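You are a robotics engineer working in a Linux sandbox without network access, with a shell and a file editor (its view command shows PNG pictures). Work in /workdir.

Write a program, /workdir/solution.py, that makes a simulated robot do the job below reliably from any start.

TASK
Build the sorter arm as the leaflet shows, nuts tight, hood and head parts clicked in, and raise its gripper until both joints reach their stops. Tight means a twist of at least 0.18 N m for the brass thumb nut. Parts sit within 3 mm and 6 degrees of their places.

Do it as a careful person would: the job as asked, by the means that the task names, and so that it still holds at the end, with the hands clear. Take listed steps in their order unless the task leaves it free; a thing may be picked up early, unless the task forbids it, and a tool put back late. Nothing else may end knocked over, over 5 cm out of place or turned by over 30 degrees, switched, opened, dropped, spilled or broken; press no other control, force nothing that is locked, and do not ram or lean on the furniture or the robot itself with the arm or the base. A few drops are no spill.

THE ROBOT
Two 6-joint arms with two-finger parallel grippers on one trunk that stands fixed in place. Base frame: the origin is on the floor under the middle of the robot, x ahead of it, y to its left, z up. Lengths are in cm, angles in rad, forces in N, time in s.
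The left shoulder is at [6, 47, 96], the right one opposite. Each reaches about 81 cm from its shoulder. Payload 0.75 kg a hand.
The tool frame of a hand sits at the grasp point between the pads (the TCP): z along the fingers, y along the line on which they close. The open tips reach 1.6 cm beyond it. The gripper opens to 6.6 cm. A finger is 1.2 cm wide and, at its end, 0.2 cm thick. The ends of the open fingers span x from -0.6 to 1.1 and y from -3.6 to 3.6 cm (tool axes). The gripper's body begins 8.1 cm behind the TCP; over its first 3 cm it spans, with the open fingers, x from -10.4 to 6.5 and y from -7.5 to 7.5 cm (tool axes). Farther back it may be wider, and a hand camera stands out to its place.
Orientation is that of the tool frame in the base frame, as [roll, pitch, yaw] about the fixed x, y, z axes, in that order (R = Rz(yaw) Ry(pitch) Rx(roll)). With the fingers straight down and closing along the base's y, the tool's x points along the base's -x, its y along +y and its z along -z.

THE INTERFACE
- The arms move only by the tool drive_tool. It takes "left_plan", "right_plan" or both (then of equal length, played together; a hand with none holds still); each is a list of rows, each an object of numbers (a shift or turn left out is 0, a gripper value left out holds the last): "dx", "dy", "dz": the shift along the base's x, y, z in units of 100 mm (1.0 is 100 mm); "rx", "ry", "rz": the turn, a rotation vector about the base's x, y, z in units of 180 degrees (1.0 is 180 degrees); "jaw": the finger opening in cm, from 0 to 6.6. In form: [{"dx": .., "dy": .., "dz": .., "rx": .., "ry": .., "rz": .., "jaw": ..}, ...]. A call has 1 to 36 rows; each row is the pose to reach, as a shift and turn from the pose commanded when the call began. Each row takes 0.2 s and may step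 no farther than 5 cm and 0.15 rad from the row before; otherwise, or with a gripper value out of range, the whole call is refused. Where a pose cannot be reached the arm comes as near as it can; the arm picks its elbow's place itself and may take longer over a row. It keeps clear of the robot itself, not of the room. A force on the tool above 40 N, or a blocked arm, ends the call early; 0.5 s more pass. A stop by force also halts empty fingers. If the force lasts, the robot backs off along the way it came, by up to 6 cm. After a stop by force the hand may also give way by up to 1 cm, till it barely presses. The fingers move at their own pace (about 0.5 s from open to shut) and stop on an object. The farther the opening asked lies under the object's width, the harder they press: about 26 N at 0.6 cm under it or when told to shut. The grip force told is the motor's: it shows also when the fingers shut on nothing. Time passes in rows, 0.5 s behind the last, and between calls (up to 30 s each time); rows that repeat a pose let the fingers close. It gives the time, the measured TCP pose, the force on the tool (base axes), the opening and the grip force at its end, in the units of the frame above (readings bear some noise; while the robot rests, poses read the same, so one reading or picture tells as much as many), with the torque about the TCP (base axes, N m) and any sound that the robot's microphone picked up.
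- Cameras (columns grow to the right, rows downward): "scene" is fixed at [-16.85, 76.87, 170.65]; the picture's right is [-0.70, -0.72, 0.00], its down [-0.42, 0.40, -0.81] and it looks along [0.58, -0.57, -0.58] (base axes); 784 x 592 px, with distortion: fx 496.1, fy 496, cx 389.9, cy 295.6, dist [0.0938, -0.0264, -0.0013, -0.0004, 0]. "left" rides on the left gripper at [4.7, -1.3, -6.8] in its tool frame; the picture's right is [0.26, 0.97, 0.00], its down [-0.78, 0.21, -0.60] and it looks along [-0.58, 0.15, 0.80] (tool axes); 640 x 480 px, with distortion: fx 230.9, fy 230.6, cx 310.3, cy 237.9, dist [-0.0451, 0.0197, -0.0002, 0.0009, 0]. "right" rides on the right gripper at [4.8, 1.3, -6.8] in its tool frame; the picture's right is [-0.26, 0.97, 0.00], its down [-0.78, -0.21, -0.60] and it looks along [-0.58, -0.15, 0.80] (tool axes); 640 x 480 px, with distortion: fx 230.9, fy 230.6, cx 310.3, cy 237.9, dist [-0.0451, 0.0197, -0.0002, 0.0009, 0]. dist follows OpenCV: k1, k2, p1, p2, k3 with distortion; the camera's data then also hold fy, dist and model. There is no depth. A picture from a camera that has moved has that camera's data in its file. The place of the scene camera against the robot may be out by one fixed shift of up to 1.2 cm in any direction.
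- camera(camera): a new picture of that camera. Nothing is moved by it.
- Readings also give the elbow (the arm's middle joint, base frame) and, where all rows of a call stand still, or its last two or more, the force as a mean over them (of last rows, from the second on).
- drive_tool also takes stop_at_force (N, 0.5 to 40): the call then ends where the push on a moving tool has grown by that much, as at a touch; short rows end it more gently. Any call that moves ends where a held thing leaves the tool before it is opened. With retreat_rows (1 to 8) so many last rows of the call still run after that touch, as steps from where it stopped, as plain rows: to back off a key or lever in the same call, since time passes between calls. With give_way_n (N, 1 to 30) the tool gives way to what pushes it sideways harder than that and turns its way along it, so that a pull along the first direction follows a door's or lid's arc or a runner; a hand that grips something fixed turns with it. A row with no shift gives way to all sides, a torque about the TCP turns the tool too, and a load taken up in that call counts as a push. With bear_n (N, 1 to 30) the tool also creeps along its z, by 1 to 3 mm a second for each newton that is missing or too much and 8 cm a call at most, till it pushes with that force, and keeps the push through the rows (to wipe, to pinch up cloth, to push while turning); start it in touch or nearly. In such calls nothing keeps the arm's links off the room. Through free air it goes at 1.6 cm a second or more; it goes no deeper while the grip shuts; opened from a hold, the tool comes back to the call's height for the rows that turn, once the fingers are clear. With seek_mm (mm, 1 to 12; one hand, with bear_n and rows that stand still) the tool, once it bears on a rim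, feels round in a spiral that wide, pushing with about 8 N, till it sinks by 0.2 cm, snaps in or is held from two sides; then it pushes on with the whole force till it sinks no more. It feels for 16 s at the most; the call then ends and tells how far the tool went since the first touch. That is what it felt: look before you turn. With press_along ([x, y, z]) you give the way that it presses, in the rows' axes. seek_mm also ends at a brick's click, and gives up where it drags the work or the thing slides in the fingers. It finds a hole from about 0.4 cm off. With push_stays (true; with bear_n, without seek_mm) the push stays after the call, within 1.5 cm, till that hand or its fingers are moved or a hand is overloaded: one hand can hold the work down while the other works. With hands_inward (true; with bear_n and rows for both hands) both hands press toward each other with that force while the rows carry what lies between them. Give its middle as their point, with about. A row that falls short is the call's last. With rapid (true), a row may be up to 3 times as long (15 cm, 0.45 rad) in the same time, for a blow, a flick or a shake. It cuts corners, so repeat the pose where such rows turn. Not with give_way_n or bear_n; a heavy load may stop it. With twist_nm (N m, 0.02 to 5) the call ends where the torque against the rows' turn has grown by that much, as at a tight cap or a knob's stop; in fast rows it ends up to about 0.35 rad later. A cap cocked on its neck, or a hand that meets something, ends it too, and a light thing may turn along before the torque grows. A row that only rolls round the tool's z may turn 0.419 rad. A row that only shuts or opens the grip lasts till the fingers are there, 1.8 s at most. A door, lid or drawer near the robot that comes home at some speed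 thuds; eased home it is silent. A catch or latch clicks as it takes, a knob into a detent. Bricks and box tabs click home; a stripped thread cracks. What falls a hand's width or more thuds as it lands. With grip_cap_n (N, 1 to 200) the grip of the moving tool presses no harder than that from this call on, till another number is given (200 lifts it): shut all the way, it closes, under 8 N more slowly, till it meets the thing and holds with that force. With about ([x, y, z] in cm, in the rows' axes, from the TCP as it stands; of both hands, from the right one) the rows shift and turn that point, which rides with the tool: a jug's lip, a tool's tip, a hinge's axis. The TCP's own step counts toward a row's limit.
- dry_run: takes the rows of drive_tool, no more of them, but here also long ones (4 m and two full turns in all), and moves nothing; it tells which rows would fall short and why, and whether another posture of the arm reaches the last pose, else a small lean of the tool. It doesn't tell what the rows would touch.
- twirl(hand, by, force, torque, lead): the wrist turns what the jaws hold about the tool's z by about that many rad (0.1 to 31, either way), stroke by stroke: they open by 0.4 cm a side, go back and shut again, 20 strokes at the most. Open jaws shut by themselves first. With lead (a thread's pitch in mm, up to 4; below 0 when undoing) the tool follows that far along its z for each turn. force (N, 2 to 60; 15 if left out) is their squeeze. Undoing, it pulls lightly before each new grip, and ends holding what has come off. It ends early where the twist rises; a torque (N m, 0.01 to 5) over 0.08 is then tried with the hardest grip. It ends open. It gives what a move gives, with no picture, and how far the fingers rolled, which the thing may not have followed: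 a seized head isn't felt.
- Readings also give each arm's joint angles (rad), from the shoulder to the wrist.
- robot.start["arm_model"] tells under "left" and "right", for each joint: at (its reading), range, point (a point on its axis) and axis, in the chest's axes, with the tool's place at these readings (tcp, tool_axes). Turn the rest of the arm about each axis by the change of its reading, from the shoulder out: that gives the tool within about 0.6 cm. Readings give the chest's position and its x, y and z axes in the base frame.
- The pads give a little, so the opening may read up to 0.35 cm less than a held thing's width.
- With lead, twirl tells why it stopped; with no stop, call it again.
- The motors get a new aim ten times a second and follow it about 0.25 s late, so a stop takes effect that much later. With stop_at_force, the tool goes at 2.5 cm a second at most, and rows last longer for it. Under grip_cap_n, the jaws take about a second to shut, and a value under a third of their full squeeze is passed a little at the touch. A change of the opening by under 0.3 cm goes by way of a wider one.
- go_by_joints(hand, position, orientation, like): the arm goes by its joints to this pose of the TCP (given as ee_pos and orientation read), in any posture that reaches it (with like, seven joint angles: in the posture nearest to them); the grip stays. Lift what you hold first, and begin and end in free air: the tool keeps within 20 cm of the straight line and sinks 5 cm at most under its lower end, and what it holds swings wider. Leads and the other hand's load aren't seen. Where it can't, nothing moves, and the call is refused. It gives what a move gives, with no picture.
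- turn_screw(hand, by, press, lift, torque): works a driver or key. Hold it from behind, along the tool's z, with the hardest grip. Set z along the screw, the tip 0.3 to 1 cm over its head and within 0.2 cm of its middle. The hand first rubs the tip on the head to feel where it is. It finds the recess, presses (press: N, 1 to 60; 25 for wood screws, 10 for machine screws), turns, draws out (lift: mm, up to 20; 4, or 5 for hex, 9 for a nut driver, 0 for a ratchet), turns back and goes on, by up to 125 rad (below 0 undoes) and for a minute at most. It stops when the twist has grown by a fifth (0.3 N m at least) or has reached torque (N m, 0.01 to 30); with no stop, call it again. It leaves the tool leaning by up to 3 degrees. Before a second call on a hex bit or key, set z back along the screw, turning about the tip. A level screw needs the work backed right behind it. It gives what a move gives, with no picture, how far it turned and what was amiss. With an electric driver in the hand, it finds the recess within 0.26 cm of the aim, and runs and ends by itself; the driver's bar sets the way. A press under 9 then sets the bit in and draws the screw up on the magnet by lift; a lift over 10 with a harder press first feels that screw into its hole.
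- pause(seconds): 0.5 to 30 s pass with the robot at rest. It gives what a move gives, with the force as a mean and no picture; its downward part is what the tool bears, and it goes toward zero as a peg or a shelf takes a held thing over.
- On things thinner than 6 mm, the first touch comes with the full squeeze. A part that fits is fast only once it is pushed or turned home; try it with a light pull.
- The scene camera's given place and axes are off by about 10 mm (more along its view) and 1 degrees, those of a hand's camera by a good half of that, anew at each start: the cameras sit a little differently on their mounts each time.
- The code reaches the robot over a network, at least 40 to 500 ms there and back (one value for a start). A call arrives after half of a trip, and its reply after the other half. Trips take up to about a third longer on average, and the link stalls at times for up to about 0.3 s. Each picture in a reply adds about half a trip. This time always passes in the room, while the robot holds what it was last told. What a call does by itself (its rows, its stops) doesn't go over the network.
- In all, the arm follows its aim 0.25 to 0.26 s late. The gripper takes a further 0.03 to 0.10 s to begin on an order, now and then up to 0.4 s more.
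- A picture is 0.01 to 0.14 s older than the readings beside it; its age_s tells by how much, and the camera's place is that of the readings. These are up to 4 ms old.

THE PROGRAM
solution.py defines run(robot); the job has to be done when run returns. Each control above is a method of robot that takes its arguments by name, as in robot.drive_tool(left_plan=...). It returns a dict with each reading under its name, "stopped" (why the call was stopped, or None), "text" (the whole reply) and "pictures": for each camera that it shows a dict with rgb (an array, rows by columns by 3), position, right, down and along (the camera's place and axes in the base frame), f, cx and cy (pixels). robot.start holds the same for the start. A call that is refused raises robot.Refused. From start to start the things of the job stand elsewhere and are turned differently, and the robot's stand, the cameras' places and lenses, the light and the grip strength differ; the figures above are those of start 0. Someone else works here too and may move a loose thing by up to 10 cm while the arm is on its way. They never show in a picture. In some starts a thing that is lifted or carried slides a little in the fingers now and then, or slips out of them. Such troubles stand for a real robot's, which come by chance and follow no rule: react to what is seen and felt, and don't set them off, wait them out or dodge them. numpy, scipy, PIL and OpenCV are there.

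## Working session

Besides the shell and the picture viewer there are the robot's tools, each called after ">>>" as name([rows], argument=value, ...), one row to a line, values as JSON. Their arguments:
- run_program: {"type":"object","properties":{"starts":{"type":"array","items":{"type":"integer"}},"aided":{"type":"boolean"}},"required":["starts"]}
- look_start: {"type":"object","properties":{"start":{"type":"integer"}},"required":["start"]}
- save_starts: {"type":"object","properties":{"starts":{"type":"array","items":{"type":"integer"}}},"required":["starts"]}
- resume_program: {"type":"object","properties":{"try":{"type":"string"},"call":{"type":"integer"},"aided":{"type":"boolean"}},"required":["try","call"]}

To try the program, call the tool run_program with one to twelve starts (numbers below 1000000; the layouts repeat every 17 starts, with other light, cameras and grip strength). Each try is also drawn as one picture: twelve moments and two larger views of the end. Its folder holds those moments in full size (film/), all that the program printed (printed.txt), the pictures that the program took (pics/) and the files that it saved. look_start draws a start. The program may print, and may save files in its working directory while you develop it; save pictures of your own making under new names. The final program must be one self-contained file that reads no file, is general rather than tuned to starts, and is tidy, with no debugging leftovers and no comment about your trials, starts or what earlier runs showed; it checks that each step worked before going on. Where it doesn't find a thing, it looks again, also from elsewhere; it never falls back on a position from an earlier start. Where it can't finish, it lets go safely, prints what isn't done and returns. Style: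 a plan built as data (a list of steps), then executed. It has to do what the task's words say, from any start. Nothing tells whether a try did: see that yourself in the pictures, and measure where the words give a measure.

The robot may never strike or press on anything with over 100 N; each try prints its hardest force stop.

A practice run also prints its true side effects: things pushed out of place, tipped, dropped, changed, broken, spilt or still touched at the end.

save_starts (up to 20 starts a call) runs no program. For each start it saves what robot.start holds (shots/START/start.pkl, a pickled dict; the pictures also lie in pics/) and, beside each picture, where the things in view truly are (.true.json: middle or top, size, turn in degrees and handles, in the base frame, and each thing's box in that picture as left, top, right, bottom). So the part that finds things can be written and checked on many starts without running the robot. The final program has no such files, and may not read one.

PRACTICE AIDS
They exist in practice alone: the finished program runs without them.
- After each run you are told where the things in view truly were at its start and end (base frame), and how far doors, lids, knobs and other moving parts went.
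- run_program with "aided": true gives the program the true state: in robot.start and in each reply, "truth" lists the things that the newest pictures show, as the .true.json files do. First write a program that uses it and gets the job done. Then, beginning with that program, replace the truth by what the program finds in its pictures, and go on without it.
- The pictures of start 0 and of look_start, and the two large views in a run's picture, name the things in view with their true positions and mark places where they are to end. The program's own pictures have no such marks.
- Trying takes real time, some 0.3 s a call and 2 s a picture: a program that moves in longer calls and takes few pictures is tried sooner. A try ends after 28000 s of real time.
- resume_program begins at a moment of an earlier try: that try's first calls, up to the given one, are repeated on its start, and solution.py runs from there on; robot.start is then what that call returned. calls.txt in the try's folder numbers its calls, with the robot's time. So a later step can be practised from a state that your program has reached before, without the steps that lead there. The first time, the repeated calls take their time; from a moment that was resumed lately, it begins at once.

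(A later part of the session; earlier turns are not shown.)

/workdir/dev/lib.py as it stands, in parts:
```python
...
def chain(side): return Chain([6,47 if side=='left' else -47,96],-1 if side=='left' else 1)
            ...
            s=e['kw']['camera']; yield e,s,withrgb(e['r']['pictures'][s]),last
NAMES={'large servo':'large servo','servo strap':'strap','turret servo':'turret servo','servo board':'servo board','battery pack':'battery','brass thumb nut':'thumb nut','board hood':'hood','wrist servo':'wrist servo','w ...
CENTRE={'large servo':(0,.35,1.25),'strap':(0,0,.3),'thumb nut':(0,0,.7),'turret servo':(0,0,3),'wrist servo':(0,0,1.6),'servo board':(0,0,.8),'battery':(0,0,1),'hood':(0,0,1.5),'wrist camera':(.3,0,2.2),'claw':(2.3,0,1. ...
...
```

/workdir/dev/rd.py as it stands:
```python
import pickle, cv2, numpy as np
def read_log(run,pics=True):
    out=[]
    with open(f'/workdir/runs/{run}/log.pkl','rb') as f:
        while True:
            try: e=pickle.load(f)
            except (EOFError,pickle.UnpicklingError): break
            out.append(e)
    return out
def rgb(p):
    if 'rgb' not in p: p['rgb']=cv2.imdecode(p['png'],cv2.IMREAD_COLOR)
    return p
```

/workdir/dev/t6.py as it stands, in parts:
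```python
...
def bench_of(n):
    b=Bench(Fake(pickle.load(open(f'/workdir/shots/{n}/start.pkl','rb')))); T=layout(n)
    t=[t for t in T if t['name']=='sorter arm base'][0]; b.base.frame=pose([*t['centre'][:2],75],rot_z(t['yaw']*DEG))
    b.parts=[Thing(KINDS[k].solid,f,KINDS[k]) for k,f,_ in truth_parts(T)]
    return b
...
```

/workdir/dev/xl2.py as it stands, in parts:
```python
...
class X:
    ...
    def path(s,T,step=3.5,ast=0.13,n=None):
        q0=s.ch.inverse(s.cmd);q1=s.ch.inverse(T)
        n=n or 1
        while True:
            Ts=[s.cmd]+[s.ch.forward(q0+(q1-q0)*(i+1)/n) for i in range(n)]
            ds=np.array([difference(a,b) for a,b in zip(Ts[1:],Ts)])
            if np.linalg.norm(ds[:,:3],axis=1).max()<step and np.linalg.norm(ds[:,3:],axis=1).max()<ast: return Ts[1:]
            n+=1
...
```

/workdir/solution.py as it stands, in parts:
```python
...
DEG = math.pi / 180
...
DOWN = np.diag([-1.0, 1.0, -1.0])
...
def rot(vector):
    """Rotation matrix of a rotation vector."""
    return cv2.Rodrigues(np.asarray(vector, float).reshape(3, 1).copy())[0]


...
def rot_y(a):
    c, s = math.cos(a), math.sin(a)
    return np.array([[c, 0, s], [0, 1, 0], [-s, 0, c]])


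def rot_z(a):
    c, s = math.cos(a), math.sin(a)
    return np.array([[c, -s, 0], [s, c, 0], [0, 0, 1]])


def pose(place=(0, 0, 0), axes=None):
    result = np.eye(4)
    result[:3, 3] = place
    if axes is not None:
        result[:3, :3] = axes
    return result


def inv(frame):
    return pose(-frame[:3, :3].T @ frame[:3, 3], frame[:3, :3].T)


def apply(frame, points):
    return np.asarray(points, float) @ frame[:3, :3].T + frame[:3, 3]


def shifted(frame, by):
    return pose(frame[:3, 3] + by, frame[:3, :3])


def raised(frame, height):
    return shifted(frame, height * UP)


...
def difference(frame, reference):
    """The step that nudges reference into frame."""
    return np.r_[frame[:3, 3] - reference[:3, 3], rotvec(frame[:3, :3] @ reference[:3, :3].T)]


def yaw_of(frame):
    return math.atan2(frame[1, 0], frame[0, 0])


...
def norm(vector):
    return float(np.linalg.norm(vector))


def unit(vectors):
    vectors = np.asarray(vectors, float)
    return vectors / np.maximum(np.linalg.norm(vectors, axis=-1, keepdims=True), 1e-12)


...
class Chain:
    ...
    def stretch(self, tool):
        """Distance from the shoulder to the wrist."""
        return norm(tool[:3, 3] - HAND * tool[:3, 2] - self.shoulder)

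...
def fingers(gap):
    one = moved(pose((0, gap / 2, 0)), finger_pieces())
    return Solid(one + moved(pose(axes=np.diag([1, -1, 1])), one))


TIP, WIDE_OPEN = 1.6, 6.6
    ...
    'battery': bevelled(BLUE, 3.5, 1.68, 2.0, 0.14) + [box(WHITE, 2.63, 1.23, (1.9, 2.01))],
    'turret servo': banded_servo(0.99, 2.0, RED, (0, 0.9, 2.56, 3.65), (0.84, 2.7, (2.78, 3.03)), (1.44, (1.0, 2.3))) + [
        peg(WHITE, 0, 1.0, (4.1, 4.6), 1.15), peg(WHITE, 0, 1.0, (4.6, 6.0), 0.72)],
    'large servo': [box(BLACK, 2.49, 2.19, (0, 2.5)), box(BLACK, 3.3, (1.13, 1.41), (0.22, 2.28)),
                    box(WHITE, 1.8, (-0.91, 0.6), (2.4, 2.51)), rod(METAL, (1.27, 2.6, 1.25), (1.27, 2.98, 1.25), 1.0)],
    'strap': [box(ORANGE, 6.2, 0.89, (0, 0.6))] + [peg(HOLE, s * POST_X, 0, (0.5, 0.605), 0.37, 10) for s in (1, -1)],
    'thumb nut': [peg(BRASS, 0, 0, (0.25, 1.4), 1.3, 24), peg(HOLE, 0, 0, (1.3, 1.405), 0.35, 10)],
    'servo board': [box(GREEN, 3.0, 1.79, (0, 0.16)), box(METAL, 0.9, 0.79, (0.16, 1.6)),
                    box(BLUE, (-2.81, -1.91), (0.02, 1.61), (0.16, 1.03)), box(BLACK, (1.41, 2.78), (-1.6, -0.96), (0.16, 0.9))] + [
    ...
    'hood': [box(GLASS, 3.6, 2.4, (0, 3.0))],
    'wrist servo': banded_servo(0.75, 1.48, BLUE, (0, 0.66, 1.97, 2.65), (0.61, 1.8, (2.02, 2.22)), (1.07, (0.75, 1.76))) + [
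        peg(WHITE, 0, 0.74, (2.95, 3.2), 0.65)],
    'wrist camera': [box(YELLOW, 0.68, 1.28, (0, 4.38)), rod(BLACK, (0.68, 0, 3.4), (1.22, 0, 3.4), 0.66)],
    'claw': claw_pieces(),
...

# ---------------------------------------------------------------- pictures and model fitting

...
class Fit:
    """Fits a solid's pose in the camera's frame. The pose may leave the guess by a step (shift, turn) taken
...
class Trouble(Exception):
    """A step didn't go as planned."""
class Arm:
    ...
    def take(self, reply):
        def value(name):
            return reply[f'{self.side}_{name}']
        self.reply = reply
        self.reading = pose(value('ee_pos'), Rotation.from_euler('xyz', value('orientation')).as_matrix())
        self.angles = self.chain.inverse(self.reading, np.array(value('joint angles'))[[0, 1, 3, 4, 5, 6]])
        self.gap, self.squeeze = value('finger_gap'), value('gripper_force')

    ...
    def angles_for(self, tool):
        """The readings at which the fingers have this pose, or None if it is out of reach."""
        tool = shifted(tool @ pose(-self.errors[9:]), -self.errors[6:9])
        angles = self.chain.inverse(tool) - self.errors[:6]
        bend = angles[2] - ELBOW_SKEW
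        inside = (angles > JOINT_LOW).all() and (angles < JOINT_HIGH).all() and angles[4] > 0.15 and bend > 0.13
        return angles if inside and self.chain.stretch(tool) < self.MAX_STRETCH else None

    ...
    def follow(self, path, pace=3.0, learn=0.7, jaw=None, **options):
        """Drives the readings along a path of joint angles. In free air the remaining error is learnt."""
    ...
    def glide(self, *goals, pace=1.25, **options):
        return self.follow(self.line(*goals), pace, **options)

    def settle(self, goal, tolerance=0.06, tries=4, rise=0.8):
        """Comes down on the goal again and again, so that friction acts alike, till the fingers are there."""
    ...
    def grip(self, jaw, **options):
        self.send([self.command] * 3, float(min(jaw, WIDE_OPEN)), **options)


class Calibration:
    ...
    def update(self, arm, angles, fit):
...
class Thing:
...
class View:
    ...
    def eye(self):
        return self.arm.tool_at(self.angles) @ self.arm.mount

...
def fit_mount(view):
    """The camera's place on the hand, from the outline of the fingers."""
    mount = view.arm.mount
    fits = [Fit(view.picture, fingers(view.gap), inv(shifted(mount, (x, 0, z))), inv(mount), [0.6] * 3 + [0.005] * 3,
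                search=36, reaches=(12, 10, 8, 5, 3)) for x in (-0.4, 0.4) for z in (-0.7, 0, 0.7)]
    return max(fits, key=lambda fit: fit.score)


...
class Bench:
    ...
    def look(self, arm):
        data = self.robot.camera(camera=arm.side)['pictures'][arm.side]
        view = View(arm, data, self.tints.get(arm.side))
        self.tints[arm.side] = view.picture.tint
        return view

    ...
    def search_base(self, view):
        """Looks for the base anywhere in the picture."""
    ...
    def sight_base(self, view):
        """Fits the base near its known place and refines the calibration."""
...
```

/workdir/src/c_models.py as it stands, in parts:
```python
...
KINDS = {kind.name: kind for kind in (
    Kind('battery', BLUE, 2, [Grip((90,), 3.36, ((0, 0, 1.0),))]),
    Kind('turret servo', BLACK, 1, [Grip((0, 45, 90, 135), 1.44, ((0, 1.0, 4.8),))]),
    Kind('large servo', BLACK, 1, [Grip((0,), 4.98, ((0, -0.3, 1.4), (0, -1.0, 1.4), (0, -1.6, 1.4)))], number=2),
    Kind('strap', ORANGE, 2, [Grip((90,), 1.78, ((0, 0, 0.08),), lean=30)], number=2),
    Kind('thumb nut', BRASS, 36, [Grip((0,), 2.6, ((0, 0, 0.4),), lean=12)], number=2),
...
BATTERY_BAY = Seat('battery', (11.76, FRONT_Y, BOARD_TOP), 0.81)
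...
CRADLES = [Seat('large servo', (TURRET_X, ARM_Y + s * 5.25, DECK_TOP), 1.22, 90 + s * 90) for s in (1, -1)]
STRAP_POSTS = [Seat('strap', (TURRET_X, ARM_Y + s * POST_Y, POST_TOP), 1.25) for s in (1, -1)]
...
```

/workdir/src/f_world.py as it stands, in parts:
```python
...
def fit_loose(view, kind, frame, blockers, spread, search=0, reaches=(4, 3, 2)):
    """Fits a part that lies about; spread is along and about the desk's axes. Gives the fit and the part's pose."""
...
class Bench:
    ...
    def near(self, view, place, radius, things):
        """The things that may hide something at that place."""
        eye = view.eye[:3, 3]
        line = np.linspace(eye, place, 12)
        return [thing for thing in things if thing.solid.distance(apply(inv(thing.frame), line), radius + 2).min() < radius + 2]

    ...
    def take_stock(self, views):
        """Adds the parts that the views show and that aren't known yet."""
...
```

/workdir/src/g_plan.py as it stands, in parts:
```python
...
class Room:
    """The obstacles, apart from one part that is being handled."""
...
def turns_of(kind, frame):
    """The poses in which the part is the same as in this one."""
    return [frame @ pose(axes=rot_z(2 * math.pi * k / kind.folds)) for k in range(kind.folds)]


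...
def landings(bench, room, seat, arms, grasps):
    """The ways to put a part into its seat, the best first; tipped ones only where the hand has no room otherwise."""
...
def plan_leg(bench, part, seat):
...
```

View /workdir/v/a.png

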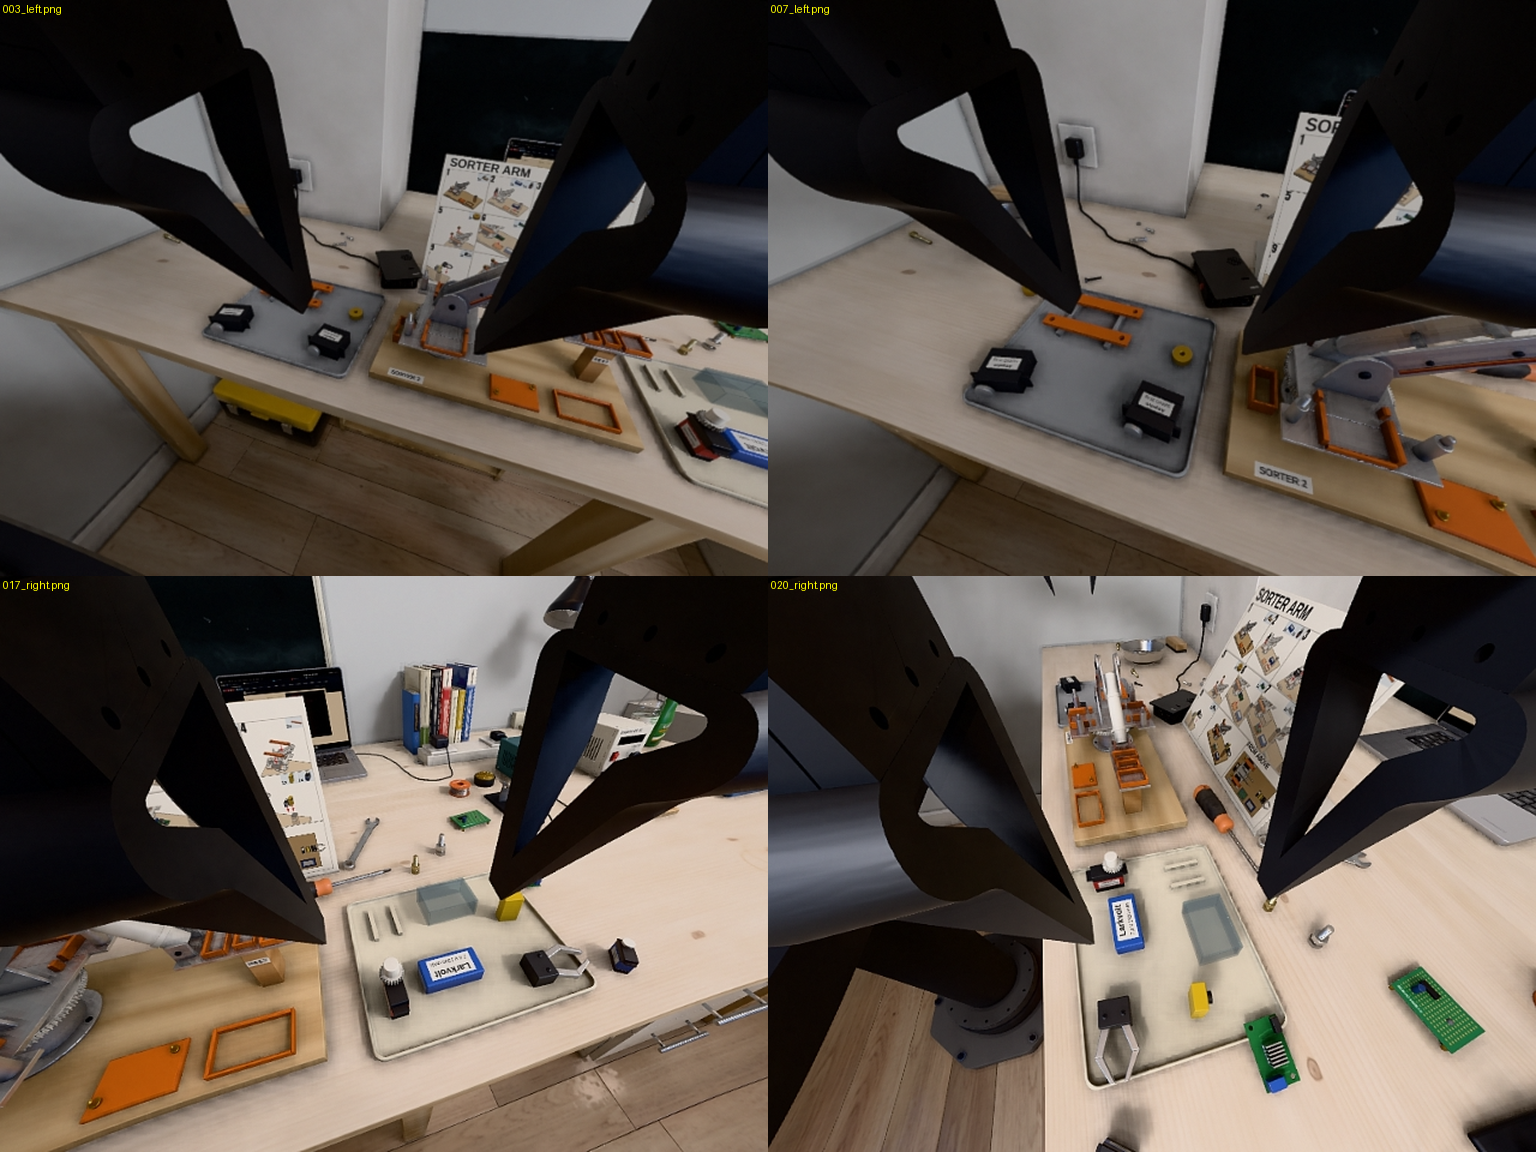

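```bash
cd /workdir && cat > src/h_skills.py <<'EOF'


# ---------------------------------------------------------------- skills

SURVEY = ((-11, 26, 0, 12), (-1, 44, -90, 0), (-11, 47, 0, 12), (-1, 24, 90, 0))
PINCH = pose((0, 0, 1.0))


def stance(arm, place, heading, lean):
    """A pose to look from, as near to that place as the arm reaches."""
    tool = pose(place, rot_z(heading * DEG) @ rot_y(-lean * DEG) @ DOWN)
    for _ in range(60):
        if arm.angles_for(tool) is not None and arm.chain.stretch(tool) < 59:
            return tool
        tool = shifted(tool, unit((arm.chain.shoulder - tool[:3, 3]) * (1, 1, 0)))
    raise Trouble(f'the {arm.side} arm has no pose to look from')


def squared(grasp, in_hand):
    """The part's pose in the hand once the fingers have centred it and turned it square."""
    frame = pose(axes=rot(np.cross(in_hand[:3, :3] @ grasp.tool[:3, 1], (0, 1, 0)))) @ in_hand
    return shifted(frame, (0, -apply(frame, grasp.tool[:3, 3])[1], 0))


def nearest_turn(kind, frame, like):
    return min(turns_of(kind, frame), key=lambda turn: norm(difference(turn, like)[3:]))


class Worker(Bench):
    def park(self, arm):
        home = stance(arm, (26, 40 * arm.sign, 106), 0, 0)
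        if norm(difference(arm.tool, home)[:3]) > 6:
            self.move(arm, home)

    def move(self, arm, tool, jaw=None):
        angles = arm.angles_for(tool)
        if angles is None:
            raise Trouble(f'the {arm.side} arm does not reach')
        stopped = arm.follow(Room(self, arm.held).way(arm, angles), jaw=jaw)
        if stopped:
            raise Trouble(stopped)

    def travel(self, arm, tool, jaw=None):
        self.park(self.arms[arm is self.arms[0]])
        self.move(arm, tool, jaw)

    def find_base(self):
        known = False
        for arm in self.arms:
            arm.follow([arm.angles_for(stance(arm, (26, 20 * arm.sign + 3, 105), 0, 15))], jaw=WIDE_OPEN)
        for arm in self.arms:
            view = self.look(arm)
            arm.mount = inv(fit_mount(view).frame)
            known = bool((known and self.sight_base(view)) or self.search_base(view)) or known
            self.views.append(view)
        if not known:
            raise Trouble('the base is not to be seen')

    def survey(self):
        for arm in self.arms:
            for ahead, aside, heading, lean in SURVEY:
                x, y = self.base.frame[:2, 3]
                arm.follow([arm.angles_for(stance(arm, (x + ahead, y + aside * arm.sign, 100), heading * arm.sign, lean))])
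                self.views.append(self.look(arm))
                self.sight_base(self.views[-1])
        self.take_stock(self.views)
        note('stock', len(self.parts), *[p.kind.name for p in self.parts if check_truth(self, p) > 1.5])  # dev

    def sight_part(self, view, part, spread, search):
        """Fits a part near where it is thought to be."""
        others = [thing for thing in [self.base] + self.parts if thing is not part]
        blockers = view.blockers(self.near(view, apply(part.frame, part.kind.core), part.kind.radius, others))
        fits = [fit_loose(view, part.kind, part.frame, blockers, spread, reach, (8, 6, 4, 3, 2) if reach else (6, 4, 3, 2))
                for reach in {0, search}]
        fit, frame = max(fits, key=lambda each: each[0].found)
        keep('part', view, fit)  # dev
        if fit.merit < 0.35:
            return None
        part.frame = frame
        return fit

    def sight_held(self, view, search=0):
        """Fits the part in the fingers."""
        arm = view.arm
        into = inv(arm.mount)
        fits = [Fit(view.picture, arm.held.solid, into @ arm.in_hand, into @ PINCH, [0.3, 0.05, 0.3, 0.03, 0.1, 0.03],
                    view.blockers(), reach, (8, 6, 4, 3, 2)) for reach in {0, search}]
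        fit = max(fits, key=lambda each: each.found)
        keep('held', view, fit)  # dev
        if fit.merit > 0.35:
            arm.in_hand = arm.mount @ fit.frame
            arm.held.frame = arm.tool @ arm.in_hand
        return fit

    def pick(self, part, leg):
        arm, grasp = leg.arm, leg.grasp
        part.frame = leg.frame
        self.travel(arm, raised(part.frame @ grasp.tool, PICK_HOVER), grasp.wide)
        if not self.sight_part(self.look(arm), part, [1.2, 1.2, 0.6, 0.15, 0.15, 0.15], 36):
            raise Trouble('it is not where it was')
        arm.glide(raised(part.frame @ grasp.tool, PICK_HOVER - 1.5), raised(part.frame @ grasp.tool, 1.8))
        if not self.sight_part(self.look(arm), part, [0.4, 0.4, 0.3, 0.08, 0.08, 0.08], 16):
            raise Trouble('it is not where it was')
        for _ in range(3):
            goal = part.frame @ grasp.tool
            arm.settle(raised(goal, 1.5), 0.12, 2)
            arm.glide(goal, learn=0)
            if not self.sight_part(self.look(arm), part, [0.25, 0.25, 0.2, 0.05, 0.05, 0.05], 0):
                raise Trouble('it is not where it was')
            error = difference(inv(part.frame @ grasp.tool) @ arm.tool, np.eye(4))
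            note(' at', error)  # dev
            if (np.abs(error) < (0.2, 0.3, 0.2, 0.06, 0.06, 0.08)).all():
                break
        arm.grip(0.0)
        note(' gap', arm.gap - grasp.width, arm.squeeze)  # dev
        if not -0.45 < arm.gap - grasp.width < 0.2:
            arm.grip(grasp.wide)
            raise Trouble('the fingers did not close on it')
        arm.held, arm.in_hand = part, squared(grasp, inv(arm.tool) @ part.frame)
        arm.glide(raised(arm.tool, PICK_HOVER))
        fit = self.sight_held(self.look(arm), 12)
        note(' held', fit.merit, fit.step, arm.gap - grasp.width)  # dev

    def sight_work(self, arm, target):
        """Looks at the base and the held part; gives the part's step from its target in the base's frame."""
        view = self.look(arm)
        base = self.sight_base(view)
        held = self.sight_held(view)
        error = difference(inv(self.base.frame) @ arm.held.frame, target)
        note('  see', base and base.score, held.merit, error, true_error(self, arm.held, target))  # dev
        return error

    def tool_for(self, arm, target, height=0.0):
        return raised(self.base.frame @ target @ inv(arm.in_hand), height)

    def lower(self, arm, target, entry):
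        """Brings the held part down to its target, through the guide that begins entry above it."""
        self.travel(arm, self.tool_for(arm, target, entry + HOVER))
        self.sight_work(arm, target)
        for attempt in range(6):
            for _ in range(4):
                arm.settle(self.tool_for(arm, target, entry + 0.3))
                error = self.sight_work(arm, target)
                if norm(error[:2]) < 0.09 and norm(error[3:]) < 0.02:
                    break
            arm.glide(self.tool_for(arm, target, max(entry - 0.8, -0.3)), learn=0, pace=0.5)
            error = self.sight_work(arm, target)
            if error[2] < entry - 0.35:
                arm.glide(self.tool_for(arm, target, -0.4), learn=0, pace=0.5)
                error = self.sight_work(arm, target)
                if error[2] < 0.25:
                    return
            arm.glide(self.tool_for(arm, target, entry + 1.0))
        raise Trouble('it does not go into its place')

    def let_go(self, arm, grasp):
        arm.grip(grasp.loose)
        arm.held = None
        arm.glide(raised(arm.tool, 3.0))

    def put(self, seat):
        kind = KINDS[seat.kind]
        part = next(part for part in self.parts if part.kind is kind and not part.seated)
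        for _ in range(3):
            leg = plan_leg(self, part, seat)
            note(seat.kind, leg.arm.side, describe(leg.grasp), leg.cost, 'relay' * (leg.rest is not None))  # dev
            self.pick(part, leg)
            arm = leg.arm
            if leg.rest is None:
                break
            self.lower(arm, inv(self.base.frame) @ leg.rest, 0.5)
            self.let_go(arm, leg.grasp)
        mark('held')  # dev
        landing = landings(self, Room(self, part), seat, [arm], [leg.grasp])[0]
        self.lower(arm, seat.frame @ landing.cant, seat.entry)
        mark('in')  # dev
        self.let_go(arm, leg.grasp)
        view = self.look(arm)
        self.sight_base(view)
        part.frame = self.base.frame @ seat.frame
        fit = self.sight_part(view, part, [0.3, 0.3, 0.3, 0.05, 0.05, 0.05], 0)
        note(' done', fit and fit.merit, difference(inv(self.base.frame) @ part.frame, seat.frame), true_error(self, part, seat.frame))  # dev
        part.frame, part.seated = self.base.frame @ seat.frame, True
EOF
cat > dev/aid.py <<'EOF'


_S = {'robot': None, 'bench': None, 'keep': None, 'step': 0}
_NAMES={'large servo':'large servo','servo strap':'strap','turret servo':'turret servo','servo board':'servo board','battery pack':'battery','brass thumb nut':'thumb nut','board hood':'hood','wrist servo':'wrist servo','wrist camera':'wrist camera','claw gripper':'claw'}
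_CENTRE={'large servo':(0,.35,1.25),'strap':(0,0,.3),'thumb nut':(0,0,.7),'turret servo':(0,0,3),'wrist servo':(0,0,1.6),'servo board':(0,0,.8),'battery':(0,0,1),'hood':(0,0,1.5),'wrist camera':(.3,0,2.2),'claw':(2.3,0,1.1)}
def _fmt(a):
    if isinstance(a, np.ndarray):
        if a.shape == (6,): return '[' + ' '.join(f'{v*10:.1f}' for v in a[:3]) + '|' + ' '.join(f'{v/DEG:.1f}' for v in a[3:]) + ']'
        return '[' + ' '.join(f'{v:.2f}' for v in a.ravel()) + ']'
    if isinstance(a, (float, np.floating)): return f'{a:.2f}'
    return str(a)
def note(*a):
    r = _S['robot']
    with open('notes.txt', 'a') as f: f.write(f'{r.n if r else 0} ' + ' '.join(_fmt(x) for x in a) + '\n')
def keep(tag, view, fit):
    r = _S['robot']
    if r is None or not hasattr(fit, 'agree') or len(fit.agree) != len(fit.outline.points): return
    with open('fits.pkl', 'ab') as f:
        _pk.dump(dict(n=r.n, tag=tag, side=view.arm.side, frame=fit.frame, merit=fit.merit, score=fit.score, points=apply(fit.frame, fit.outline.points).astype('f4'), agree=fit.agree.astype('f4'), telling=fit.outline.telling.astype('i1')), f)
def describe(g):
    x = g.tool[:3, 0]; return f'{math.degrees(math.atan2(x[1], x[0])):.0f}/{math.degrees(math.asin(x[2])):.0f}'
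def _truth(name, near):
    r = _S['robot']
    T = [t for t in r.truth if _NAMES.get(t['name']) == name]
    return min(T, key=lambda t: norm(np.array(t['centre']) - near)) if T else None
def check_truth(b, p):
    c = apply(p.frame, _CENTRE[p.kind.name]); T = [t for t in _S['robot'].seen if _NAMES.get(t['name']) == p.kind.name]
    if not T: return 0
    t = min(T, key=lambda t: norm(np.array(t['centre']) - c)); per = 360 / p.kind.folds
    return norm(np.array(t['centre']) - c) + abs((math.degrees(yaw_of(p.frame)) - t['yaw'] + per / 2) % per - per / 2) / 20
def true_error(b, p, target):
    r = _S['robot']; B = [t for t in r.seen if t['name'] == 'sorter arm base']
    t = _truth(p.kind.name, apply(p.frame, _CENTRE[p.kind.name]))
    if not B or t is None: return ''
    base = pose([*B[-1]['centre'][:2], 75], rot_z(B[-1]['yaw'] * DEG))
    e = apply(inv(base), t['centre']) - apply(target, _CENTRE[p.kind.name]); per = 360 / p.kind.folds
    return 'T[' + ' '.join(f'{v*10:.1f}' for v in e) + f"|t{t.get('tilt', 0):.0f} {(t['yaw'] - math.degrees(yaw_of(base @ target)) + per / 2) % per - per / 2:.1f}]"
_ARM = 'errors in_hand mount aim sense order command reading angles gap squeeze'.split()
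def mark(tag):
    b, r = _S['bench'], _S['robot']
    if b is None: return
    d = dict(step=_S['step'], tag=tag, arms=[{**{k: getattr(a, k) for k in _ARM}, 'held': b.parts.index(a.held) if a.held else None} for a in b.arms],
             state=b.calibration.state, cov=b.calibration.covariance, tints=b.tints, base=b.base.frame, seen=r.seen, extra=getattr(b, 'extra', None),
             parts=[{**{k: v for k, v in vars(p).items() if k not in ('solid', 'kind')}, 'kind': p.kind.name} for p in b.parts])
    _os.makedirs('ck', exist_ok=True); _pk.dump(d, open(f'ck/{r.n}.pkl', 'wb')); note('MARK', _S['step'], tag)
def restore(cls, robot, d):
    start = robot.start
    robot.start = {**start, 'pictures': {s: dict(right=(1, 0, 0), down=(0, 1, 0), along=(0, 0, 1), position=(0, 0, 0)) for s in ('left', 'right')}}
    for s in ('left', 'right'):
        for k, v in (('ee_pos', (30, 0, 100)), ('orientation', (3.1, 0, 3.1)), ('joint angles', [0] * 7), ('finger_gap', 0), ('gripper_force', 0)): robot.start.setdefault(f'{s}_{k}', v)
    b = cls(robot)
    b.parts = []
    for p in d['parts']:
        t = Thing(KINDS[p['kind']].solid, p['frame'], KINDS[p['kind']]); vars(t).update({k: v for k, v in p.items() if k != 'kind'}); b.parts.append(t)
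    for a, s in zip(b.arms, d['arms']):
        vars(a).update(s); a.held = None if s['held'] is None else b.parts[s['held']]
    b.calibration.state, b.calibration.covariance, b.tints, b.base.frame = d['state'], d['cov'], d['tints'], d['base']
    robot.seen = d['seen']; b.extra = d.get('extra'); _S['step'] = d['step']
    return b
def begin(cls, robot):
    robot = _S['robot'] = Logged(robot)
    if _RESUME:
        import base64
        d = _pk.loads(base64.b64decode(_RESUME)); b = restore(cls, robot, d); robot.n = _RESUME_AT
    else: b = cls(robot)
    _S['bench'] = b
    return b
EOF
cat > dev/log.py <<'EOF'


import pickle as _pk, time as _time, os as _os
class Logged:
    """dev wrapper: records every call"""
    def __init__(s,robot):
        s._r=robot; s.start=robot.start; s.Refused=robot.Refused; s.n=0; s.tag=''; s.truth=[]; s.seen=[]
        s.f=open('log.pkl','wb'); s._put('start',{},robot.start,0)
    def _put(s,name,kw,r,dt):
        d={k:v for k,v in r.items() if k!='pictures'}
        if r.get('truth'):
            s.truth=r['truth']
            for t in r['truth']:
                s.seen=[u for u in s.seen if not (u['name']==t['name'] and (t['name']=='sorter arm base' or norm(np.subtract(u['centre'],t['centre']))<1))][-150:]+[t]
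        if r.get('pictures'):
            d['pictures']={c:{k:v for k,v in p.items() if k!='rgb'} for c,p in r['pictures'].items()}
        _pk.dump(dict(n=s.n,name=name,kw=kw,r=d,dt=dt,tag=s.tag),s.f); s.f.flush()
        if name!='camera' and name!='start':
            extra=r.get('stopped') or ''
            for key in r:
                if 'sound' in key or 'heard' in key: extra+=f' {key}={r[key]}' if r[key] else ''
            if extra: note('   !',extra)
    def __getattr__(s,name):
        fn=getattr(s._r,name)
        def call(**kw):
            t=_time.time(); s.n+=1
            r=fn(**kw); s._put(name,kw,r,_time.time()-t); s.reply=r; return r
        return call
EOF
cat > dev/m1.py <<'EOF'


def run(robot):
    b = begin(Worker, robot)
    steps = [b.find_base, b.survey] + [functools.partial(b.put, s) for s in (BATTERY_BAY, *CRADLES, *STRAP_POSTS)]
    while _S['step'] < len(steps):
        steps[_S['step']]()
        _S['step'] += 1
        mark('step')
EOF
cat > mk.sh <<'EOF'
#!/bin/bash
# usage: [R=run:call] mk.sh <letters> <dev files...>
cd /workdir; L=$1; shift
cat $(for c in $(echo $L | fold -w1); do ls src/${c}_*.py; done) dev/log.py dev/aid.py $(for f in "$@"; do echo dev/$f.py; done) > solution.py
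if [ -n "$R" ]; then echo "_RESUME_AT = ${R#*:}; _RESUME = '$(base64 -w0 runs/${R%:*}/ck/${R#*:}.pkl)'" >> solution.py; else echo "_RESUME = None" >> solution.py; fi
python -m py_compile solution.py && wc -l solution.py
EOF
chmod +x mk.sh; ./mk.sh abcdefgh m1; head -5 runs/009_start17/calls.txt | cut -c1-200; python - <<'EOF'
import sys; sys.path.insert(0,'dev')
from rd import *
L=read_log('009_start17'); print(L[1]['r'].keys()); print(L[1]['r']['text'][:1200]); print(L[3]['r']['truth'][0])
EOF
```

```text
1588 solution.py
1 1.9 s drive_tool
2 3.8 s drive_tool
3 4.0 s camera
4 5.5 s camera
5 8.4 s drive_tool
dict_keys(['stopped', 'text', 't', 'left_ee_pos', 'left_orientation', 'left_wrist_force', 'left_torque', 'left_finger_gap', 'left_gripper_force', 'left_joint angles', 'left_elbow', 'right_ee_pos', 'right_orientation', 'right_wrist_force', 'right_torque', 'right_finger_gap', 'right_gripper_force', 'right_joint angles', 'right_elbow', "left joints allow a turn about the tool's z of", 'chest position', 'chest axes', 'truth'])
t: 1.9
left_ee_pos: [25.88, 23.05, 104.88]
left_orientation: [-3.138, 0.262, -3.134]
left_wrist_force: [2.8, -2.5, 1.1]
left_torque: [0.02, 0.07, 0.06]
left_finger_gap: 6.61
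left_gripper_force: 0.0
left_joint angles: [1.019, -0.257, 0.0, 1.906, -0.227, 1.356, 1.058]
left_elbow: [4.71, 48.7, 126.65]
right_ee_pos: [33.75, -9.74, 97.62]
right_orientation: [-3.128, -0.012, -3.138]
right_wrist_force: [-0.8, -1.8, -0.7]
right_torque: [0.08, -0.05, -0.05]
right_finger_gap: 6.61
right_gripper_force: 0.1
right_joint angles: [0.93, 0.396, 0.0, 1.302, 0.002, 1.463, 0.925]
right_elbow: [16.48, -33.26, 121.48]
left joints allow a turn about the tool's z of: [4.014, -1.92]
chest position: [0.01, 0.01, 96.0]
chest axes: [[1.0, 0.0, 0.0], [0.0, 1.0, 0.0], [0.0, 0.0, 1.0]]
{'name': 'sorter arm base', 'centre': [51.5, 11.0, 81.4], 'size': [36.5, 18.0, 12.8], 'yaw': -90.0, 'tilt': 0, 'foot_top_z': [75.0, 87.8]}
```

>>> run_program(starts=[21,20,16], aided=true)

```text
start 21: the program crashed; ended at 128 s after 58 calls; force stops 0; side effects: arm servo1 is still touched; picture: runs/010_start21/film.png
truly, at the start (base frame, cm): sorter arm base middle [41.5, 6.0, 81.4], turned -90.0 degrees; large servo middle [35.8, 49.3, 76.6], turned -90.0 degrees; servo strap middle [43.2, 47.1, 76.5], turned -90.0 degrees; large servo middle [34.2, 38.1, 76.6], turned 87.0 degrees; servo strap middle [48.2, 47.2, 76.5], turned -90.0 degrees; turret servo middle [33.3, -20.4, 78.4], turned -176.0 degrees; servo board middle [45.4, -17.6, 76.9], turned 141.0 degrees; battery pack middle [39.7, -29.7, 76.4], turned -90.0 degrees; brass thumb nut middle [45.3, 36.3, 76.1], turned -117.0 degrees; brass thumb nut middle [48.6, 31.3, 76.2], turned 84.0 degrees; board hood middle [39.6, -49.1, 76.5], turned -48.0 degrees; wrist servo middle [45.6, -37.8, 77.0], turned -130.0 degrees; wrist camera middle [47.0, -46.0, 77.2], turned 105.0 degrees; claw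 gripper middle [45.6, -30.2, 76.5], turned -96.0 degrees; upper arm middle [42.5, 10.2, 89.7], turned to -0.0 degrees (shut 0.0, open 30.0); forearm middle [42.5, -1.8, 87.8], turned to -0.0 degrees (shut 0.0, open 25.0)
truly, at the end (base frame, cm): sorter arm base middle [41.5, 6.0, 81.4], turned -90.0 degrees; large servo middle [35.8, 49.3, 76.6], turned -90.0 degrees; servo strap middle [43.2, 47.1, 76.5], turned -90.0 degrees; large servo middle [34.1, 38.2, 80.7], turned 87.0 degrees; servo strap middle [48.2, 47.2, 76.5], turned -90.0 degrees; turret servo middle [33.3, -20.4, 78.4], turned -176.0 degrees; servo board middle [45.4, -17.6, 76.9], turned 141.0 degrees; battery pack middle [35.4, -5.8, 78.1], turned 90.0 degrees; brass thumb nut middle [45.3, 36.3, 76.1], turned -117.0 degrees; brass thumb nut middle [48.6, 31.3, 76.2], turned 84.0 degrees; board hood middle [39.6, -49.1, 76.5], turned -48.0 degrees; wrist servo middle [45.6, -37.8, 77.0], turned -130.0 degrees; wrist camera middle [47.0, -46.0, 77.2], turned 105.0 degrees; claw gripper middle [45.6, -30.2, 76.5], turned -96.0 degrees; grey servo tray middle [40.7, 43.1, 75.6], turned -90.0 degrees; short five-millimetre bolt middle [55.2, 49.1, 75.3], turned -50.0 degrees
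truly, parts that move: upper arm turns from 0 (shut) to 30 (open) degrees: -0 at the start, -0 to -0 on the way, -0 at the end; forearm turns from 0 (shut) to 25 (open) degrees: -0 at the start, -0 to -0 on the way, -0 at the end
Traceback (most recent call last):
  File "solution.py", line 1585, in run
    steps[_S['step']]()
    ~~~~~~~~~~~~~~~~~^^
  File "solution.py", line 1475, in put
    self.lower(arm, seat.frame @ landing.cant, seat.entry)
    ~~~~~~~~~~^^^^^^^^^^^^^^^^^^^^^^^^^^^^^^^^^^^^^^^^^^^^
  File "solution.py", line 1438, in lower
    self.travel(arm, self.tool_for(arm, target, entry + HOVER))
    ~~~~~~~~~~~^^^^^^^^^^^^^^^^^^^^^^^^^^^^^^^^^^^^^^^^^^^^^^^^
  File "solution.py", line 1345, in travel
    self.move(arm, tool, jaw)
    ~~~~~~~~~^^^^^^^^^^^^^^^^
  File "solution.py", line 1339, in move
    stopped = arm.follow(Room(self, arm.held).way(arm, angles), jaw=jaw)
                         ~~~~~~~~~~~~~~~~~~~~~~~~^^^^^^^^^^^^^
  File "solution.py", line 1171, in way
    raise Trouble(f'no free way for the {arm.side} arm')
<run_path>.Trouble: no free way for the left arm

start 20: the program crashed; ended at 103 s after 55 calls; force stops 0; side effects: arm servo1 is still touched; picture: runs/010_start20/film.png
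truly, at the start (base frame, cm): sorter arm base middle [46.5, 6.1, 81.4], turned -90.0 degrees; large servo middle [41.2, 48.2, 76.6], turned -92.0 degrees; servo strap middle [48.5, 45.8, 76.5], turned -92.0 degrees; large servo middle [40.4, 39.7, 76.6], turned -81.0 degrees; servo strap middle [53.5, 45.6, 76.5], turned -92.0 degrees; turret servo middle [41.5, -20.0, 78.4], turned -90.0 degrees; servo board middle [49.1, -20.3, 76.9], turned -70.0 degrees; battery pack middle [39.9, -28.5, 76.4], turned -90.0 degrees; brass thumb nut middle [32.2, 24.6, 75.7], turned -44.0 degrees; brass thumb nut middle [54.1, 31.8, 76.1], turned -86.0 degrees; board hood middle [49.0, -35.9, 76.9], turned 173.0 degrees; wrist servo middle [33.6, 11.6, 76.6], turned 148.0 degrees; wrist camera middle [38.4, -36.3, 77.6], turned 29.0 degrees; claw gripper middle [47.6, -47.5, 76.1], turned 170.0 degrees; forearm middle [47.5, -1.8, 87.8], turned to -0.0 degrees (shut 0.0, open 25.0); upper arm middle [47.5, 10.2, 89.7], turned to -0.0 degrees (shut 0.0, open 30.0)
truly, at the end (base frame, cm): sorter arm base middle [46.5, 6.0, 81.4], turned -90.0 degrees; large servo middle [41.2, 48.2, 76.6], turned -92.0 degrees; servo strap middle [48.5, 45.8, 76.5], turned -92.0 degrees; large servo middle [40.3, 39.8, 80.4], turned -81.0 degrees; servo strap middle [53.5, 45.6, 76.5], turned -92.0 degrees; turret servo middle [41.5, -20.0, 78.4], turned -90.0 degrees; servo board middle [49.1, -20.3, 76.9], turned -70.0 degrees; battery pack middle [40.5, -5.7, 78.1], turned -90.0 degrees; brass thumb nut middle [32.2, 24.6, 75.7], turned -44.0 degrees; brass thumb nut middle [54.1, 31.8, 76.1], turned -86.0 degrees; board hood middle [49.0, -35.9, 76.9], turned 173.0 degrees; wrist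 servo middle [33.6, 11.6, 76.6], turned 148.0 degrees; wrist camera middle [38.4, -36.3, 77.6], turned 29.0 degrees; claw gripper middle [47.6, -47.5, 76.1], turned 170.0 degrees; grey servo tray middle [45.8, 41.8, 75.6], turned -92.0 degrees; short five-millimetre bolt middle [60.2, 49.2, 75.3], turned -50.0 degrees
truly, parts that move: forearm turns from 0 (shut) to 25 (open) degrees: -0 at the start, -0 to -0 on the way, -0 at the end; upper arm turns from 0 (shut) to 30 (open) degrees: -0 at the start, -0 to -0 on the way, -0 at the end; controller power button slides from 0 (shut) to 2 (open) mm: -0 at the start, -0 to -0 on the way, -0 at the end
Traceback (most recent call last):
  File "solution.py", line 1585, in run
    steps[_S['step']]()
    ~~~~~~~~~~~~~~~~~^^
  File "solution.py", line 1475, in put
    self.lower(arm, seat.frame @ landing.cant, seat.entry)
    ~~~~~~~~~~^^^^^^^^^^^^^^^^^^^^^^^^^^^^^^^^^^^^^^^^^^^^
  File "solution.py", line 1438, in lower
    self.travel(arm, self.tool_for(arm, target, entry + HOVER))
    ~~~~~~~~~~~^^^^^^^^^^^^^^^^^^^^^^^^^^^^^^^^^^^^^^^^^^^^^^^^
  File "solution.py", line 1345, in travel
    self.move(arm, tool, jaw)
    ~~~~~~~~~^^^^^^^^^^^^^^^^
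  File "solution.py", line 1339, in move
    stopped = arm.follow(Room(self, arm.held).way(arm, angles), jaw=jaw)
                         ~~~~~~~~~~~~~~~~~~~~~~~~^^^^^^^^^^^^^
  File "solution.py", line 1171, in way
    raise Trouble(f'no free way for the {arm.side} arm')
<run_path>.Trouble: no free way for the left arm

start 16: the program crashed; ended at 113 s after 60 calls; force stops 0; side effects: arm servo0 is still touched; picture: runs/010_start16/film.png
truly, at the start (base frame, cm): sorter arm base middle [36.5, 6.1, 81.4], turned -90.0 degrees; large servo middle [39.4, 32.8, 76.6], turned -12.0 degrees; servo strap middle [39.1, 44.5, 76.5], turned -90.0 degrees; large servo middle [30.9, 35.5, 76.6], turned 90.0 degrees; servo strap middle [44.1, 44.5, 76.5], turned -90.0 degrees; turret servo middle [31.6, -18.6, 78.4], turned -113.0 degrees; servo board middle [43.8, -18.6, 76.9], turned 0.0 degrees; battery pack middle [29.9, -28.5, 76.4], turned -90.0 degrees; brass thumb nut middle [30.0, 56.2, 75.7], turned 150.0 degrees; brass thumb nut middle [23.5, 44.2, 75.7], turned 134.0 degrees; board hood middle [38.4, -31.7, 76.9], turned 52.0 degrees; wrist servo middle [24.8, -15.9, 76.6], turned -25.0 degrees; wrist camera middle [39.5, -50.4, 77.2], turned 111.0 degrees; claw gripper middle [29.7, -42.4, 76.5], turned -108.0 degrees; upper arm middle [37.5, 10.2, 89.7], turned to -0.0 degrees (shut 0.0, open 30.0); forearm middle [37.5, -1.8, 87.8], turned to -0.0 degrees (shut 0.0, open 25.0)
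truly, at the end (base frame, cm): sorter arm base middle [36.5, 6.0, 81.4], turned -90.0 degrees; large servo middle [39.5, 32.7, 80.5], turned -12.0 degrees; servo strap middle [39.1, 44.5, 76.5], turned -90.0 degrees; large servo middle [30.9, 35.5, 76.6], turned 90.0 degrees; servo strap middle [44.1, 44.5, 76.5], turned -90.0 degrees; turret servo middle [31.6, -18.6, 78.4], turned -113.0 degrees; servo board middle [43.8, -18.6, 76.9], turned 0.0 degrees; battery pack middle [30.5, -5.7, 78.1], turned -90.0 degrees; brass thumb nut middle [30.0, 56.2, 75.7], turned 150.0 degrees; board hood middle [38.4, -31.7, 76.9], turned 52.0 degrees; wrist servo middle [24.8, -15.9, 76.6], turned -25.0 degrees; wrist camera middle [39.5, -50.4, 77.2], turned 111.0 degrees; claw gripper middle [29.7, -42.4, 76.5], turned -108.0 degrees; grey servo tray middle [36.5, 40.5, 75.6], turned -90.0 degrees; controller power button middle [52.8, 31.0, 76.8], slid to -0.0 (shut 0.0, open 0.2); vented controller lid middle [55.9, 27.8, 78.4], turned -61.0 degrees
truly, parts that move: upper arm turns from 0 (shut) to 30 (open) degrees: -0 at the start, -0 to -0 on the way, -0 at the end; forearm turns from 0 (shut) to 25 (open) degrees: -0 at the start, -0 to -0 on the way, -0 at the end; controller power button slides from 0 (shut) to 2 (open) mm: -0 at the start, -0 to -0 on the way, -0 at the end
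Traceback (most recent call last):
  File "solution.py", line 1585, in run
    steps[_S['step']]()
    ~~~~~~~~~~~~~~~~~^^
  File "solution.py", line 1475, in put
    self.lower(arm, seat.frame @ landing.cant, seat.entry)
    ~~~~~~~~~~^^^^^^^^^^^^^^^^^^^^^^^^^^^^^^^^^^^^^^^^^^^^
  File "solution.py", line 1438, in lower
    self.travel(arm, self.tool_for(arm, target, entry + HOVER))
    ~~~~~~~~~~~^^^^^^^^^^^^^^^^^^^^^^^^^^^^^^^^^^^^^^^^^^^^^^^^
  File "solution.py", line 1345, in travel
    self.move(arm, tool, jaw)
    ~~~~~~~~~^^^^^^^^^^^^^^^^
  File "solution.py", line 1339, in move
    stopped = arm.follow(Room(self, arm.held).way(arm, angles), jaw=jaw)
                         ~~~~~~~~~~~~~~~~~~~~~~~~^^^^^^^^^^^^^
  File "solution.py", line 1171, in way
    raise Trouble(f'no free way for the {arm.side} arm')
<run_path>.Trouble: no free way for the left arm
```

```bash
cd /workdir && for s in 21 20 16; do cat runs/010_start$s/notes.txt; done
```

```text
4 MARK 1 step
20 stock 13
20 MARK 2 step
20 battery right -0/-3 1.81 
27  at [1.3 1.5 -0.8|-0.2 0.5 -0.2]
28  gap -0.06 32.80
30  held 0.82 [-0.5 -0.1 0.8|0.1 -0.5 -0.2] -0.06
30 MARK 2 held
33   see 0.55 0.99 [-0.1 -2.1 23.6|-0.6 -0.3 0.2] T[-0.6 -2.0 30.0|t0 0.0]
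35   see 0.65 0.99 [-1.1 -0.4 11.6|0.0 -0.2 -0.2] T[-0.6 0.0 18.0|t1 0.0]
40   see 0.67 0.99 [0.2 0.8 11.6|-0.0 -0.1 -0.4] T[0.4 1.0 18.0|t1 0.0]
42   see 0.61 0.86 [-1.1 -0.0 0.4|-0.4 0.5 0.3] T[-0.6 0.0 7.0|t1 0.0]
44   see 0.67 0.88 [-1.1 0.1 -0.3|-0.3 0.4 -0.1] T[-0.6 0.0 6.0|t1 0.0]
44 MARK 2 in
46    ! stopped in row 5 (right hand): the held thing left the tool; the commanded pose is now the measured one
47  done 0.92 [-0.2 -0.2 0.2|0.0 -0.9 -0.4] T[-0.6 0.0 6.0|t0 0.0]
47 MARK 3 step
47 large servo left 90/10 0.88 
55  at [-1.0 0.6 0.4|-0.1 -0.5 -0.3]
56  gap -0.06 32.60
58  held 0.87 [-0.1 0.0 0.3|0.2 -0.4 0.2] -0.06
58 MARK 3 held
4 MARK 1 step
20 stock 13
20 MARK 2 step
20 battery right -0/-3 1.67 
29  at [0.6 0.3 0.6|-0.3 -0.1 -0.1]
30  gap -0.05 33.00
32  held 0.99 [0.0 -0.1 0.1|0.4 -0.2 0.1] -0.05
32 MARK 2 held
34   see 0.56 0.99 [-2.5 -3.3 25.2|-0.6 -0.3 0.7] T[-1.6 -4.0 31.0|t0 1.0]
37   see 0.67 0.99 [0.3 -0.0 11.0|0.4 -0.3 0.1] T[1.4 0.0 17.0|t1 0.0]
39   see 0.73 0.80 [-0.1 -0.6 0.2|-0.3 0.1 -0.1] T[0.4 -1.0 6.0|t1 0.0]
41   see 0.73 0.81 [-0.2 -0.5 0.1|-0.4 0.1 -0.2] T[-0.6 0.0 6.0|t1 0.0]
41 MARK 2 in
44  done 0.99 [0.8 -0.3 0.8|-0.7 -0.5 -0.3] T[-0.6 0.0 6.0|t0 0.0]
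44 MARK 3 step
44 large servo left -90/0 0.70 
52  at [-0.6 0.1 0.6|0.1 -0.0 -0.2]
53  gap -0.05 32.70
55  held 0.92 [0.0 0.0 0.2|-0.4 -0.1 -0.0] -0.05
55 MARK 3 held
4 MARK 1 step
20 stock 13 wrist camera
20 MARK 2 step
20 battery right -0/-3 1.66 
28  at [-0.1 1.9 0.7|-0.1 -0.0 -0.4]
29  gap -0.05 33.10
31  held 0.99 [-0.0 -0.0 0.2|0.4 -0.3 0.3] -0.05
31 MARK 2 held
33   see 0.59 0.98 [-0.9 -1.9 21.8|-0.5 -0.5 0.6] T[-0.6 -2.0 28.0|t0 1.0]
38   see 0.74 0.98 [-1.0 0.2 11.6|0.3 0.2 -0.4] T[0.4 0.0 18.0|t1 0.0]
43   see 0.74 0.98 [0.0 -0.5 11.7|0.0 -0.1 -0.3] T[1.4 -1.0 18.0|t0 0.0]
45   see 0.78 0.80 [-0.9 -0.4 0.1|-0.1 0.0 -0.3] T[0.4 0.0 7.0|t1 0.0]
47   see 0.78 0.81 [-0.9 -0.4 -0.4|0.0 -0.0 -0.2] T[0.4 0.0 6.0|t1 0.0]
47 MARK 2 in
49    ! stopped in row 5 (right hand): the held thing left the tool; the commanded pose is now the measured one
50  done 0.96 [-0.7 -0.4 -0.2|-0.0 -0.6 -0.0] T[-0.6 0.0 6.0|t0 0.0]
50 MARK 3 step
50 large servo left -90/0 0.92 
57  at [0.1 -0.5 0.8|0.4 -0.1 -0.1]
58  gap -0.09 33.00
60  held 0.90 [-0.1 0.2 0.2|-0.3 0.0 0.1] -0.09
60 MARK 3 held
```

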